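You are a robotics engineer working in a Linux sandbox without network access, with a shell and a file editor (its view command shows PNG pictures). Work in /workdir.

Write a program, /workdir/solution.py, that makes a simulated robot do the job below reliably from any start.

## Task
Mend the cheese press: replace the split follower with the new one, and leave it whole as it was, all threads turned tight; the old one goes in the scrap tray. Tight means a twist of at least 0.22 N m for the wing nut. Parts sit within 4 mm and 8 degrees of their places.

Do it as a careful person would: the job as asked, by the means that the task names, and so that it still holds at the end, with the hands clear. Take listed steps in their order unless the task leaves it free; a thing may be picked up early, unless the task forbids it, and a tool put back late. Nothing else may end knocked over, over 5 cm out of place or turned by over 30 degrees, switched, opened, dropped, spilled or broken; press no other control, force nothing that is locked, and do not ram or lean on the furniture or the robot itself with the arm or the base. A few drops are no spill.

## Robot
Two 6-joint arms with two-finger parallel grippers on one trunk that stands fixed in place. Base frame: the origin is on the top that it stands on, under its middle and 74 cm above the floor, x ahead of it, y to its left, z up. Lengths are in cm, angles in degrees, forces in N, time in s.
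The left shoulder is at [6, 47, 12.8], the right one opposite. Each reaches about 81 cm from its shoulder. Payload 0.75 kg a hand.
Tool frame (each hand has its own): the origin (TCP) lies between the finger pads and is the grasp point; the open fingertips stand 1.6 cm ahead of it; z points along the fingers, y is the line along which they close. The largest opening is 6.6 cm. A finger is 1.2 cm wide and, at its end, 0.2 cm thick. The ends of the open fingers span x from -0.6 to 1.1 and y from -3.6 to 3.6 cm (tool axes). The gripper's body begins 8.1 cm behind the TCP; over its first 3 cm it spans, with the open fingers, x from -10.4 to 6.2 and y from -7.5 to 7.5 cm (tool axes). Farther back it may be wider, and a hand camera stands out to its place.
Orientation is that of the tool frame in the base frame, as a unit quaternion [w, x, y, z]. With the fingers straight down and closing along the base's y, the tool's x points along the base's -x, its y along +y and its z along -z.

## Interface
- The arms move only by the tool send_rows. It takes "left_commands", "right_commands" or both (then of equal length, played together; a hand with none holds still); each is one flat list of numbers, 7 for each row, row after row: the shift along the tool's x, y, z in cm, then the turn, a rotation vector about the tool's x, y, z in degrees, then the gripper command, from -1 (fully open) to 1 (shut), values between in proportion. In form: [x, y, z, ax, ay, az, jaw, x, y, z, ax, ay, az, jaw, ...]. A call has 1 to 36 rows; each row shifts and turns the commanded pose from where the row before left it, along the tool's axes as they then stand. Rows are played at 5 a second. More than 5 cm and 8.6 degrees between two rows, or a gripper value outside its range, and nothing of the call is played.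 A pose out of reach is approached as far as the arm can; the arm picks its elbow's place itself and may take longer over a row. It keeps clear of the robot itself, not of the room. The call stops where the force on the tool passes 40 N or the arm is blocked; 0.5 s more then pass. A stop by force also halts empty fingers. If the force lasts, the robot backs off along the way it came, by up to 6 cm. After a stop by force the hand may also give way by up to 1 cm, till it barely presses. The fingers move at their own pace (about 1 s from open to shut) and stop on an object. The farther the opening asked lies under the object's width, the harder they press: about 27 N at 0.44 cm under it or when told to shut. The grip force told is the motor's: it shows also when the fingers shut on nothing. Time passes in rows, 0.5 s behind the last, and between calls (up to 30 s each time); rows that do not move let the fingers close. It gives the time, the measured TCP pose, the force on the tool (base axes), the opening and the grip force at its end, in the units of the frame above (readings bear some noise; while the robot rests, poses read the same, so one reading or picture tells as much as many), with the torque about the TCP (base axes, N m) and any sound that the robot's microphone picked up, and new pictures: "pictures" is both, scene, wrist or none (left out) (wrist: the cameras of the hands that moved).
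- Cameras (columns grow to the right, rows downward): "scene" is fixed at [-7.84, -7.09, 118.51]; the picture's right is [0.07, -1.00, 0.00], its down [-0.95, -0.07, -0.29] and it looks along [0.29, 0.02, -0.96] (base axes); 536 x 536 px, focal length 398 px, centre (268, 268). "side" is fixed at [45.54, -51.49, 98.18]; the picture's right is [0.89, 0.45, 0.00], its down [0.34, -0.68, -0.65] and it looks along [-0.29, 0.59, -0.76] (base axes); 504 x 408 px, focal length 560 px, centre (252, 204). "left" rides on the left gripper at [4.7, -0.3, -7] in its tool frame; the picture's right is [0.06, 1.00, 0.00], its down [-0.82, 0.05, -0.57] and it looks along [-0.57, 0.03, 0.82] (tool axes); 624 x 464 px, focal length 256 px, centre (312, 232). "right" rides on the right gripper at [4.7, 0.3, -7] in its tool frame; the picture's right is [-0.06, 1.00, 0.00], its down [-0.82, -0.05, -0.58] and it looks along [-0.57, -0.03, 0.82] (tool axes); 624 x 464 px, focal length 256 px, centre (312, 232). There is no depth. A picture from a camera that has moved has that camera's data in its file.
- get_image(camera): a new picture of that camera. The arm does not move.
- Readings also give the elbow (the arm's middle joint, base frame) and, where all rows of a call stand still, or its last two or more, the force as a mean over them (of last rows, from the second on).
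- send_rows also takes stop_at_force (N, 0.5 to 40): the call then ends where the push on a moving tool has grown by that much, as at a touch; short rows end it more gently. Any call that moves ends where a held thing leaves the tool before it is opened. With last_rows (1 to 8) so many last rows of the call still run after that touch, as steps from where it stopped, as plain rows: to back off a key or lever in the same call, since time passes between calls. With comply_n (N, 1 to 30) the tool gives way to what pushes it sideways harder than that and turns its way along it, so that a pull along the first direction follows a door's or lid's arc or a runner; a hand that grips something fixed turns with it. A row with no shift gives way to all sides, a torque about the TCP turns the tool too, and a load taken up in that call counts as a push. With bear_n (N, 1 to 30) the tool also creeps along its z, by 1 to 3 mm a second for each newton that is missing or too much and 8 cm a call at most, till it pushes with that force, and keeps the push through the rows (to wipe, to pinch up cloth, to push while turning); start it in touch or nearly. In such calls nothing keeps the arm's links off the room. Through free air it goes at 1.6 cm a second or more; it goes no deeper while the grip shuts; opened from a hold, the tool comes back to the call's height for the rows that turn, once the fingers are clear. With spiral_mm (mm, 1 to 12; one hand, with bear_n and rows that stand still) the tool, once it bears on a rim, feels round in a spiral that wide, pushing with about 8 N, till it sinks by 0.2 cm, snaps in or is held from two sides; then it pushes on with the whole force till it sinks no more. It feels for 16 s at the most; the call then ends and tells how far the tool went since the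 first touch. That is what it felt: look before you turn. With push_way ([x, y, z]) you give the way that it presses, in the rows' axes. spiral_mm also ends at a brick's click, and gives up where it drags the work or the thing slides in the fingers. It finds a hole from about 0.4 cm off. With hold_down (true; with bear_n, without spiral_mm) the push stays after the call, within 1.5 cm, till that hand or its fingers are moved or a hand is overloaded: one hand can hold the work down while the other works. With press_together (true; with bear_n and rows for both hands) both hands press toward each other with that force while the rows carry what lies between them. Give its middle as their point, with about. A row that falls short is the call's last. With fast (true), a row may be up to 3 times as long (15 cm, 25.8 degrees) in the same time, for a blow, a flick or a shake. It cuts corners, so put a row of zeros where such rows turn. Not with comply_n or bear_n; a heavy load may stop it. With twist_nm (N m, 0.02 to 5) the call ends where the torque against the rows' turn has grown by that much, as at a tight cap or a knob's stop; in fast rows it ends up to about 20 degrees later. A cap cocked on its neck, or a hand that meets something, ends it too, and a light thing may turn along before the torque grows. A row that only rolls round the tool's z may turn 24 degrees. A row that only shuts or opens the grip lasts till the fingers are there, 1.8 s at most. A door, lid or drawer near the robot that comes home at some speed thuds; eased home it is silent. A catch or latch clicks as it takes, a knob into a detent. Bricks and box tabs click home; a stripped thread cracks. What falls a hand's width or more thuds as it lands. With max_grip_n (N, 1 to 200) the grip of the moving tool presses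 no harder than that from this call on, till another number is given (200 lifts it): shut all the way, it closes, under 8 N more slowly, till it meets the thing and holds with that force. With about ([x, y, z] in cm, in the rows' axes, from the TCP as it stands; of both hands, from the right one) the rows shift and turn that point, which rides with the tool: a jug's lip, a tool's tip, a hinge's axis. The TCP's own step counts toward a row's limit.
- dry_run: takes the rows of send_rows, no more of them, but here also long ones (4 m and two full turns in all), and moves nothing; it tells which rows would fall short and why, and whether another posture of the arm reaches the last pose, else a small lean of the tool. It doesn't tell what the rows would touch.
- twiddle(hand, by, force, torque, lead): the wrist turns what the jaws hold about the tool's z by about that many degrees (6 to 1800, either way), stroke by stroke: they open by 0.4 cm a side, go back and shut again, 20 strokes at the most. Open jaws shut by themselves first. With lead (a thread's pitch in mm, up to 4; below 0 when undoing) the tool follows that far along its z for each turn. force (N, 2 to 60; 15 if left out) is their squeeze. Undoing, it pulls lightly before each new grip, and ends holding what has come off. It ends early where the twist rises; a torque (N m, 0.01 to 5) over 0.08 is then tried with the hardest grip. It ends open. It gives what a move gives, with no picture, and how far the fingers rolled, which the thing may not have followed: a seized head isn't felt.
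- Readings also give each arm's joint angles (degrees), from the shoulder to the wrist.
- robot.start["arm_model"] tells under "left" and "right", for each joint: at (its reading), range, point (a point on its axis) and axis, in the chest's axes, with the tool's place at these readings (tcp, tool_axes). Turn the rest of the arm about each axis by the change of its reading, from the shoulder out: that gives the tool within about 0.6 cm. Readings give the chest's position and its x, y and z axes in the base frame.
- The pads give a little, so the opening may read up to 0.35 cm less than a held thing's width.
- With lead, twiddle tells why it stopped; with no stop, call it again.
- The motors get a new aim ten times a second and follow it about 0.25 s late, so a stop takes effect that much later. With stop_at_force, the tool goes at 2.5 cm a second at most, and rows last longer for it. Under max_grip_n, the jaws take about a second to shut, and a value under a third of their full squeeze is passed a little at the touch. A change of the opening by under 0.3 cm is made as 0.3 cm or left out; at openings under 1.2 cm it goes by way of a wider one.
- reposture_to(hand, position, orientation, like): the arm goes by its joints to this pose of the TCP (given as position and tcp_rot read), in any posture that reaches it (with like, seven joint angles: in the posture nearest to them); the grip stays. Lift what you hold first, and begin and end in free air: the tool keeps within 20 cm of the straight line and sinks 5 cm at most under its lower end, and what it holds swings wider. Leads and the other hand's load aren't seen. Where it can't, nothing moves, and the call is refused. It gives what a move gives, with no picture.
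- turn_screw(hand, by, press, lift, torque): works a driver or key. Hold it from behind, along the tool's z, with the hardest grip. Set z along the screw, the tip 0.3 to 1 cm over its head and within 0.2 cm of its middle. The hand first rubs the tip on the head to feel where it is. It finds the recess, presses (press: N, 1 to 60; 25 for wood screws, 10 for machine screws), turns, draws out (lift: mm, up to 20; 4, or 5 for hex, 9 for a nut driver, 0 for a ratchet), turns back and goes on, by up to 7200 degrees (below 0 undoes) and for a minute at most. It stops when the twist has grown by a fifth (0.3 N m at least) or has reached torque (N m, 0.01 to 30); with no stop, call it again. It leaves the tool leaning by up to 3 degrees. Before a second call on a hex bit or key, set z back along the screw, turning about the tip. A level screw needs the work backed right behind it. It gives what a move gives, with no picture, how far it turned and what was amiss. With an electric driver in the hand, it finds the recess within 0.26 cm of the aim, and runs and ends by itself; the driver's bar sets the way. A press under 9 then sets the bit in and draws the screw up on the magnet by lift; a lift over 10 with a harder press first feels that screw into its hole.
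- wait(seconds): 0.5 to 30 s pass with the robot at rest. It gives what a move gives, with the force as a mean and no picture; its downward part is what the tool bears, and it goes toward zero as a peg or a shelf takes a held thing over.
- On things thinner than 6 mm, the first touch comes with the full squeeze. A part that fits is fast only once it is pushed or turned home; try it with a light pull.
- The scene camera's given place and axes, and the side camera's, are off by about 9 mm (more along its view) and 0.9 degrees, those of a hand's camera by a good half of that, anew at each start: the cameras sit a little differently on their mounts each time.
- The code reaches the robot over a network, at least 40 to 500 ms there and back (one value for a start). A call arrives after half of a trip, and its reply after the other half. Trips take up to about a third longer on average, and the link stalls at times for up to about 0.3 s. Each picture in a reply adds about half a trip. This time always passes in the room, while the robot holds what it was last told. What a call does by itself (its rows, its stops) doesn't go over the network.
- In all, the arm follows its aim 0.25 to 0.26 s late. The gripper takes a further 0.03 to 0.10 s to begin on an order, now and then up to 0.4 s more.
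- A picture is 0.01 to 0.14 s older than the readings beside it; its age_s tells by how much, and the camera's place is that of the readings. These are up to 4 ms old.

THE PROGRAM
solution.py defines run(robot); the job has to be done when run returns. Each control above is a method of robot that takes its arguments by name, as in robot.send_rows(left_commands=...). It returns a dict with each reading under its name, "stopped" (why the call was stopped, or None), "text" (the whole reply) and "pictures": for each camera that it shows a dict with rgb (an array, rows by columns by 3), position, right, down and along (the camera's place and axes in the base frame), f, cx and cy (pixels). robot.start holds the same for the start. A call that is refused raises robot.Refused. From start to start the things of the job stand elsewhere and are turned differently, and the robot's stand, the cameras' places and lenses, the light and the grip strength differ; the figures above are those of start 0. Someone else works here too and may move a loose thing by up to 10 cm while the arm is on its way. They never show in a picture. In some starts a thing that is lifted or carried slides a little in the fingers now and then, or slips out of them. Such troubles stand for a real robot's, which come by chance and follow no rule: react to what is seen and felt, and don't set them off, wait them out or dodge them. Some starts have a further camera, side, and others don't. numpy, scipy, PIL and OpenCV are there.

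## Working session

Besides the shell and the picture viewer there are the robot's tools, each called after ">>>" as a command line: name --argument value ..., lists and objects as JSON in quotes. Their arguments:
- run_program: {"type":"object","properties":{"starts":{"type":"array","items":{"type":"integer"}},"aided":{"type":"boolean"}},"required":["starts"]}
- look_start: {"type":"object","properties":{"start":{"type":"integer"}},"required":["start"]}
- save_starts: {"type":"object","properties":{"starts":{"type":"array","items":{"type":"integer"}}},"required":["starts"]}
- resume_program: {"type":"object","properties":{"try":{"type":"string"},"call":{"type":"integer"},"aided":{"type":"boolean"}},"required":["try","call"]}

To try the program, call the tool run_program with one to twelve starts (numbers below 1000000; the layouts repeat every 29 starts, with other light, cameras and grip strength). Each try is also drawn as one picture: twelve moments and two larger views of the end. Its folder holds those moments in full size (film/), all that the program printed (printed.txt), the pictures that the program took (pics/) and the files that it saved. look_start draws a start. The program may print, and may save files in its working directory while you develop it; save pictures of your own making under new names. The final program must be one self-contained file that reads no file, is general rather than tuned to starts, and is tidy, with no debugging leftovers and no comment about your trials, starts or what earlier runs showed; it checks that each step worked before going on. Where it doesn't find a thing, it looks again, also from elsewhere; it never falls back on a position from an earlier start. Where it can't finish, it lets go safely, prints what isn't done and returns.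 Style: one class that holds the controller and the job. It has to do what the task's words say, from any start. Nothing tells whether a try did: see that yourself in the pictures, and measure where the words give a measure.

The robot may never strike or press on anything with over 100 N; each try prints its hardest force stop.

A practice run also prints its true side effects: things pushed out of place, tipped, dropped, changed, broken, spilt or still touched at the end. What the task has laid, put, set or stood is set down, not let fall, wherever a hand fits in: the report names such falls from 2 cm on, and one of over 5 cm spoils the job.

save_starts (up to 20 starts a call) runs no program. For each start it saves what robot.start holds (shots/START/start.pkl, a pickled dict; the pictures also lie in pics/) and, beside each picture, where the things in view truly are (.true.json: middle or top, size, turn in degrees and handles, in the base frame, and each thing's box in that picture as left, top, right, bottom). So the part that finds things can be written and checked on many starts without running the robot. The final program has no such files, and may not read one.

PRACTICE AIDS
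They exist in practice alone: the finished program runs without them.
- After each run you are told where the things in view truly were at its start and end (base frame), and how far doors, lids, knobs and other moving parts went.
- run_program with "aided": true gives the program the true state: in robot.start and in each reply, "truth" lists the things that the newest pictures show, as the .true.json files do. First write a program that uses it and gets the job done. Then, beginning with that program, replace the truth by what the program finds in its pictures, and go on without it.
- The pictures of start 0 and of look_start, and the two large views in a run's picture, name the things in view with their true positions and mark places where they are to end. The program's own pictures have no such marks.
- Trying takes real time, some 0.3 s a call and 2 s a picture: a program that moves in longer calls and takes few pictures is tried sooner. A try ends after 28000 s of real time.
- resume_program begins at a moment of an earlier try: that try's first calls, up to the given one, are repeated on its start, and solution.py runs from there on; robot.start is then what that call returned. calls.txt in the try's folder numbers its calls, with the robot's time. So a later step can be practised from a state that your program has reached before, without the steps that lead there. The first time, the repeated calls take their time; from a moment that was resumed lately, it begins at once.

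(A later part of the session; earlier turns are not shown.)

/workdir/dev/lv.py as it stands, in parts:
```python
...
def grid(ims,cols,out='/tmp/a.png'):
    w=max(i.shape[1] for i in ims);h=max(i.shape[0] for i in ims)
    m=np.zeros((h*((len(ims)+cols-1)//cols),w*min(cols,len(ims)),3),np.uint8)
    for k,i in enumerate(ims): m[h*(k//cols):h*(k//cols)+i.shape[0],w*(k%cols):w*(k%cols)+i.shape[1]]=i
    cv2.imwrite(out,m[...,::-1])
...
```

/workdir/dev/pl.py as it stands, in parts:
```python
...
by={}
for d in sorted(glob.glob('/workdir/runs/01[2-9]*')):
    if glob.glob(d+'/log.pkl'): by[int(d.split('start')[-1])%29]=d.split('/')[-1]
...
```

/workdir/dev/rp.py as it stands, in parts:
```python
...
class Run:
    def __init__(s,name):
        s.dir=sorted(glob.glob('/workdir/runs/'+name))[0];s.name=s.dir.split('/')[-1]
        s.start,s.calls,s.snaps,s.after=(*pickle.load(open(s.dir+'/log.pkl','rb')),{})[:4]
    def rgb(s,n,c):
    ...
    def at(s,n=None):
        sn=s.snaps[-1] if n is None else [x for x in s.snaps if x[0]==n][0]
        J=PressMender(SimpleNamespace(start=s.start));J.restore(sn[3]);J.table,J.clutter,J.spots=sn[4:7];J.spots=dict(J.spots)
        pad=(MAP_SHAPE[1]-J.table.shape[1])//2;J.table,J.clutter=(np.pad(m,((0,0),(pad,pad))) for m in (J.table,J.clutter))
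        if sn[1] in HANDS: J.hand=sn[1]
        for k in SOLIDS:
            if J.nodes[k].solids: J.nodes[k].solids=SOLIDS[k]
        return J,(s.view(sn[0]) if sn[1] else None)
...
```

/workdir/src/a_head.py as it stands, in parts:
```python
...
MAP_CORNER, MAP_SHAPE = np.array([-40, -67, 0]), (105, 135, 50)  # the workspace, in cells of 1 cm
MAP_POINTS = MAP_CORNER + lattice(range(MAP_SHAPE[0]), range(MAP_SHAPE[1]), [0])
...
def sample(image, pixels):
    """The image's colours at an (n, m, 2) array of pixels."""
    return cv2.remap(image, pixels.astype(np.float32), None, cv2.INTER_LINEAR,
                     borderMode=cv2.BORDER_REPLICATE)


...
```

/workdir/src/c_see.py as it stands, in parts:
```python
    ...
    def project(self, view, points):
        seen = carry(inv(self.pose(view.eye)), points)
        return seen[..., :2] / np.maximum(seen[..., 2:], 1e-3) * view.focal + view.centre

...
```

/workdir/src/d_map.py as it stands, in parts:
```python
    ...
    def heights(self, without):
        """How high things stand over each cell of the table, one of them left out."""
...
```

View /workdir/runs/019_start45/film.png

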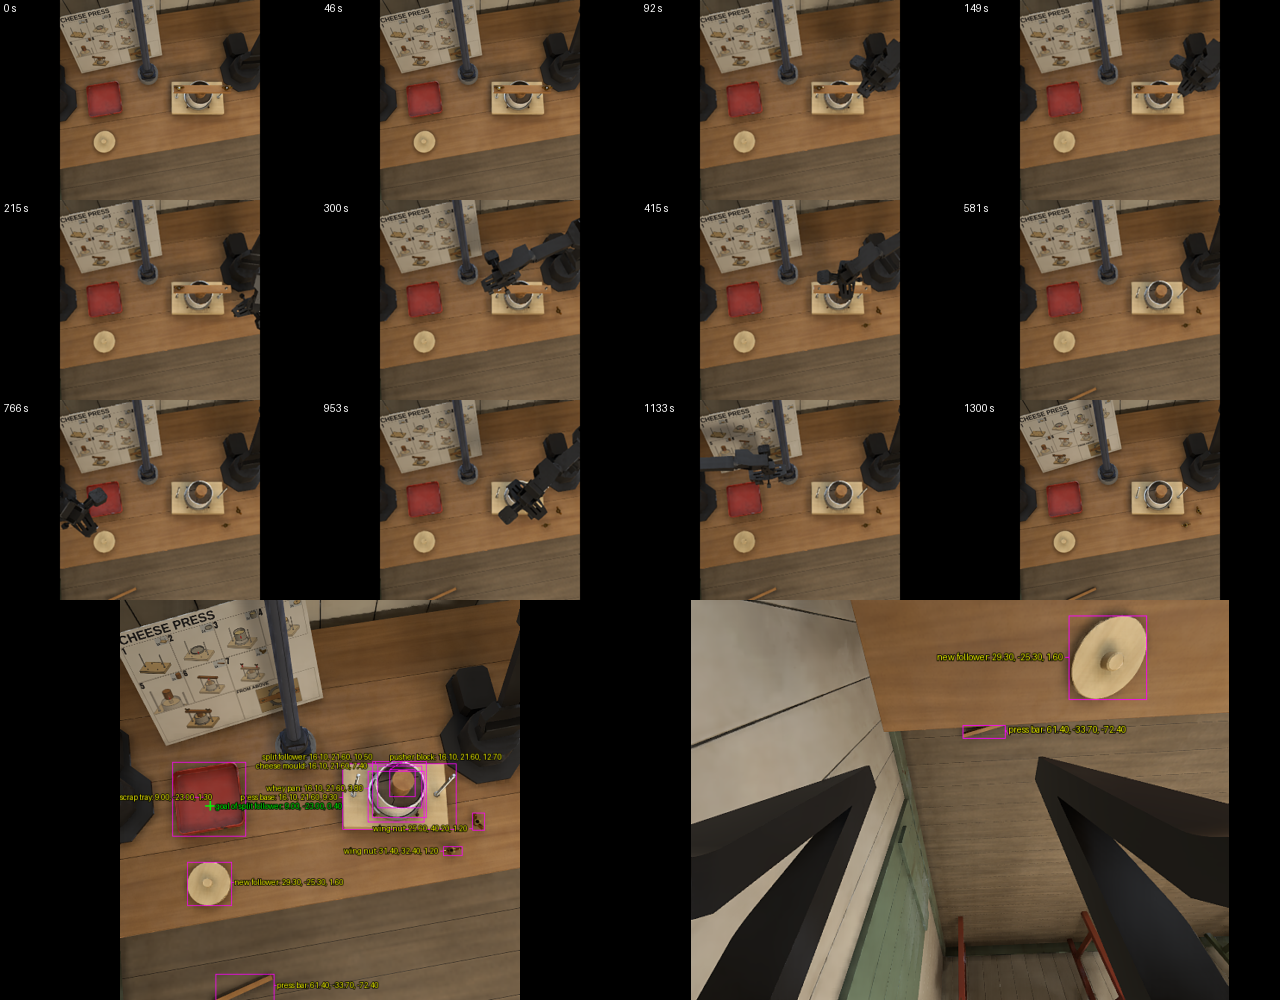

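```bash
cd /workdir/dev; export OMP_NUM_THREADS=1; cat pl.py; cat > q.py <<'E'
from rp import *
L={}
for d in sorted(glob.glob('/workdir/runs/01[2-9]*')):
    if glob.glob(d+'/log.pkl'): L[int(d.split('start')[-1])%29]=d.split('/')[-1]
print(sorted(L))
ims=[]
for k in sorted(L):
    R=Run(L[k]);sn=[s for s in R.snaps if s[4].any()][0];J,v=R.at(sn[0])
    h=J.heights(None);im=np.zeros((*h.shape,3),np.uint8);im[J.table]=(160,110,60);im[h>.3]=(255,255,255);im[J.clutter]=(200,0,0);im[40,:]=(0,255,0)
    im=cv2.resize(im[::-1,::-1],None,fx=2,fy=2,interpolation=cv2.INTER_NEAREST).copy();cv2.putText(im,str(k),(2,14),0,.5,(0,255,255));im[:,0]=im[0]=90;ims.append(im)
grid(ims,6)
E
python3 q.py
```

```text
"""offline planning test: whole sequence on logged layouts"""
from rp import *
import multiprocessing as mp,os
cv2.setNumThreads(1)
MOVE=float(os.environ.get('M',0))
exec(os.environ.get('X',''))
by={}
for d in sorted(glob.glob('/workdir/runs/01[2-9]*')):
    if glob.glob(d+'/log.pkl'): by[int(d.split('start')[-1])%29]=d.split('/')[-1]
def one(k):
    R=Run(by[k]);n=[s[0] for s in R.snaps if 'straddle' in s[2]]
    if not n: return '%d none'%k
    J,_=R.at(n[0]);J.spots={};rng=np.random.default_rng(k+int(os.environ.get('S',0)));t0=time.time();J.reserve();out=[]
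    for nut in NUTS:
        h,m=J.window(nut);out.append('%s%d'%(h[0],wrap(m-bearing(J.position(nut)-J.arms[h].shoulder))))
    for name,goal in [*[(x,'table') for x in (*NUTS,'bar','block')],('split follower','tray'),*[(x,'press') for x in ('new follower','block','bar',*NUTS)]]:
        s=name[:3]
        if J.nodes[name].parent is None and MOVE:
            free=J.table&(J.heights(name)<.3);mg=ndimage.distance_transform_edt(free)
            for _ in range(50):
                p=rigid(np.r_[unit(rng.normal(size=2))*rng.uniform(.4,1)*MOVE,0])@J.pose(name)@upright((0,0,0),rng.uniform(-25,25))
                if look_up(mg,carry(p,J.footprint(name))).min()>1: J.nodes[name].local=p;break
        for _ in range(4):
            if J.nodes[name].parent is None: J.nodes[name].local=J.pose(name)@upright((*rng.normal(size=2)*.4,0),rng.normal()*2)
            p=J.route(name,goal)
            if not p: out.append(s+' NOPLAN');return '%2d '%k+' '.join(out)
            room=J.room(name);a=J.strain(p.hold.hand,J.grasp(name,p.hold),room,4)[0]
            J.place(name,p.parent,p.local@J.tipping(name,p.hold),spread(.1,.1));b=J.strain(p.hold.hand,J.grasp(name,p.hold),room,4)[0]
            s+=':%s%s%.0f/%.0f'%(p.hold.hand[0],'L%d,'%p.hold.lean if p.hold.lean else '',a,b)
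            if p.parent is None: s+='m%.0f'%look_up(ndimage.distance_transform_edt(J.table&(J.heights(name)<.3)),carry(J.pose(name),J.footprint(name))).min()
            if p.final: break
        else: s+=' LOOP'
        out.append(s)
    return '%2d '%k+' '.join(out)+' %.0fs'%(time.time()-t0)
if __name__=='__main__':
    ks=[int(a) for a in sys.argv[1:]] or sorted(by)
    with mp.Pool(2) as p: print(*p.map(one,ks),sep='\n')
[0, 1, 2, 3, 4, 5, 6, 7, 8, 9, 10, 11, 12, 13, 14, 15, 16, 17, 18, 19, 20, 21, 22, 23, 24, 25, 26, 27, 28]
```

View /tmp/a.png

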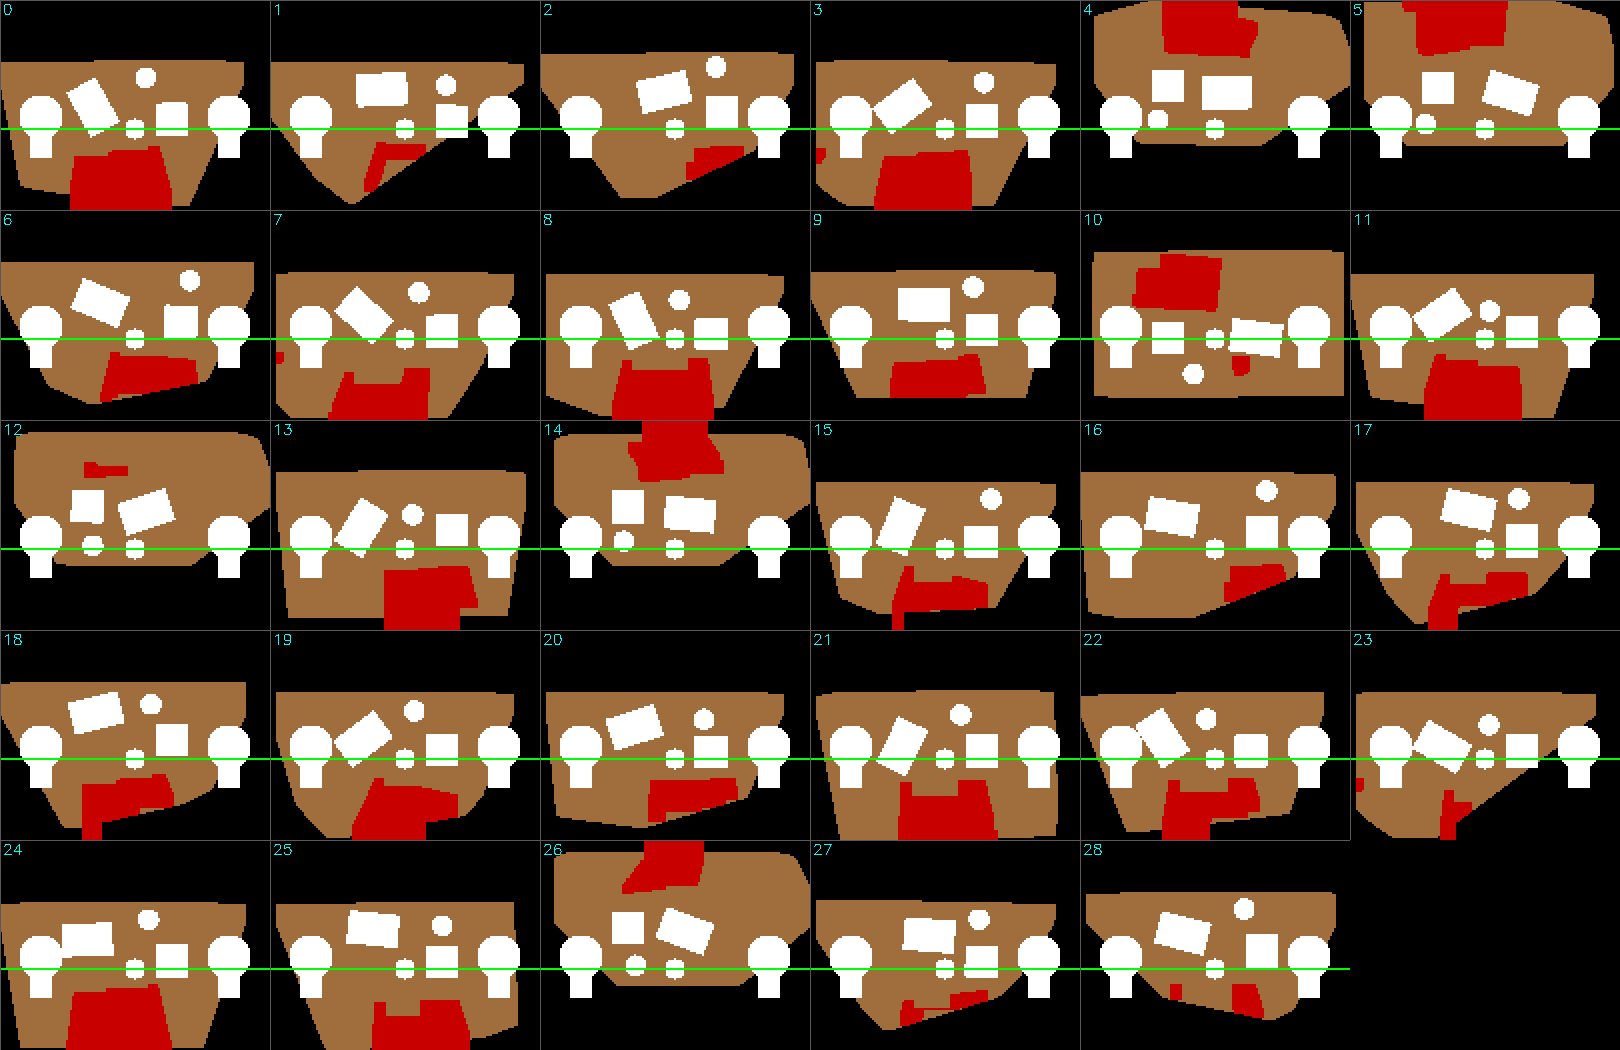

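```bash
cd /workdir/dev; export OMP_NUM_THREADS=1; cat > q.py <<'E'
from rp import *
L={}
for d in sorted(glob.glob('/workdir/runs/01[2-9]*')):
    if glob.glob(d+'/log.pkl'): L[int(d.split('start')[-1])%29]=d.split('/')[-1]
ims=[]
for k in (12,27,28,23):
    R=Run(L[k]);n=[s[0] for s in R.snaps if s[1]=='scene'][1];J,v=R.at(n)
    ims.append(cv2.resize((v.image-15).clip(0,255).astype(np.uint8),(405,315)))
    sh=MAP_SHAPE[:2];px=J.project(v,MAP_POINTS).reshape(*sh,2)
    im=(sample(v.image,px)-15).clip(0,255).astype(np.uint8);ims.append(cv2.resize(im[::-1,::-1],None,fx=3,fy=3,interpolation=0))
    w=sample(v.tones,px)@[1,0,-1];w/=np.median(w[J.heights(None)<.1][np.random.permutation(100)]*0+np.percentile(w[50:65,20:110],65))
    c=cv2.applyColorMap((w*170).clip(0,255).astype(np.uint8),cv2.COLORMAP_JET)[...,::-1];ims.append(cv2.resize(c[::-1,::-1],None,fx=3,fy=3,interpolation=0))
    c=np.zeros_like(im);c[w<.55]=(255,0,0);c[(w>.55)&(w<.7)]=(255,255,0);c[(w>.7)&(w<.8)]=(0,255,255);c[w>.8]=(0,120,0);ims.append(cv2.resize(c[::-1,::-1],None,fx=3,fy=3,interpolation=0))
grid(ims,4)
E
python3 q.py
```

```text
(no output)
```

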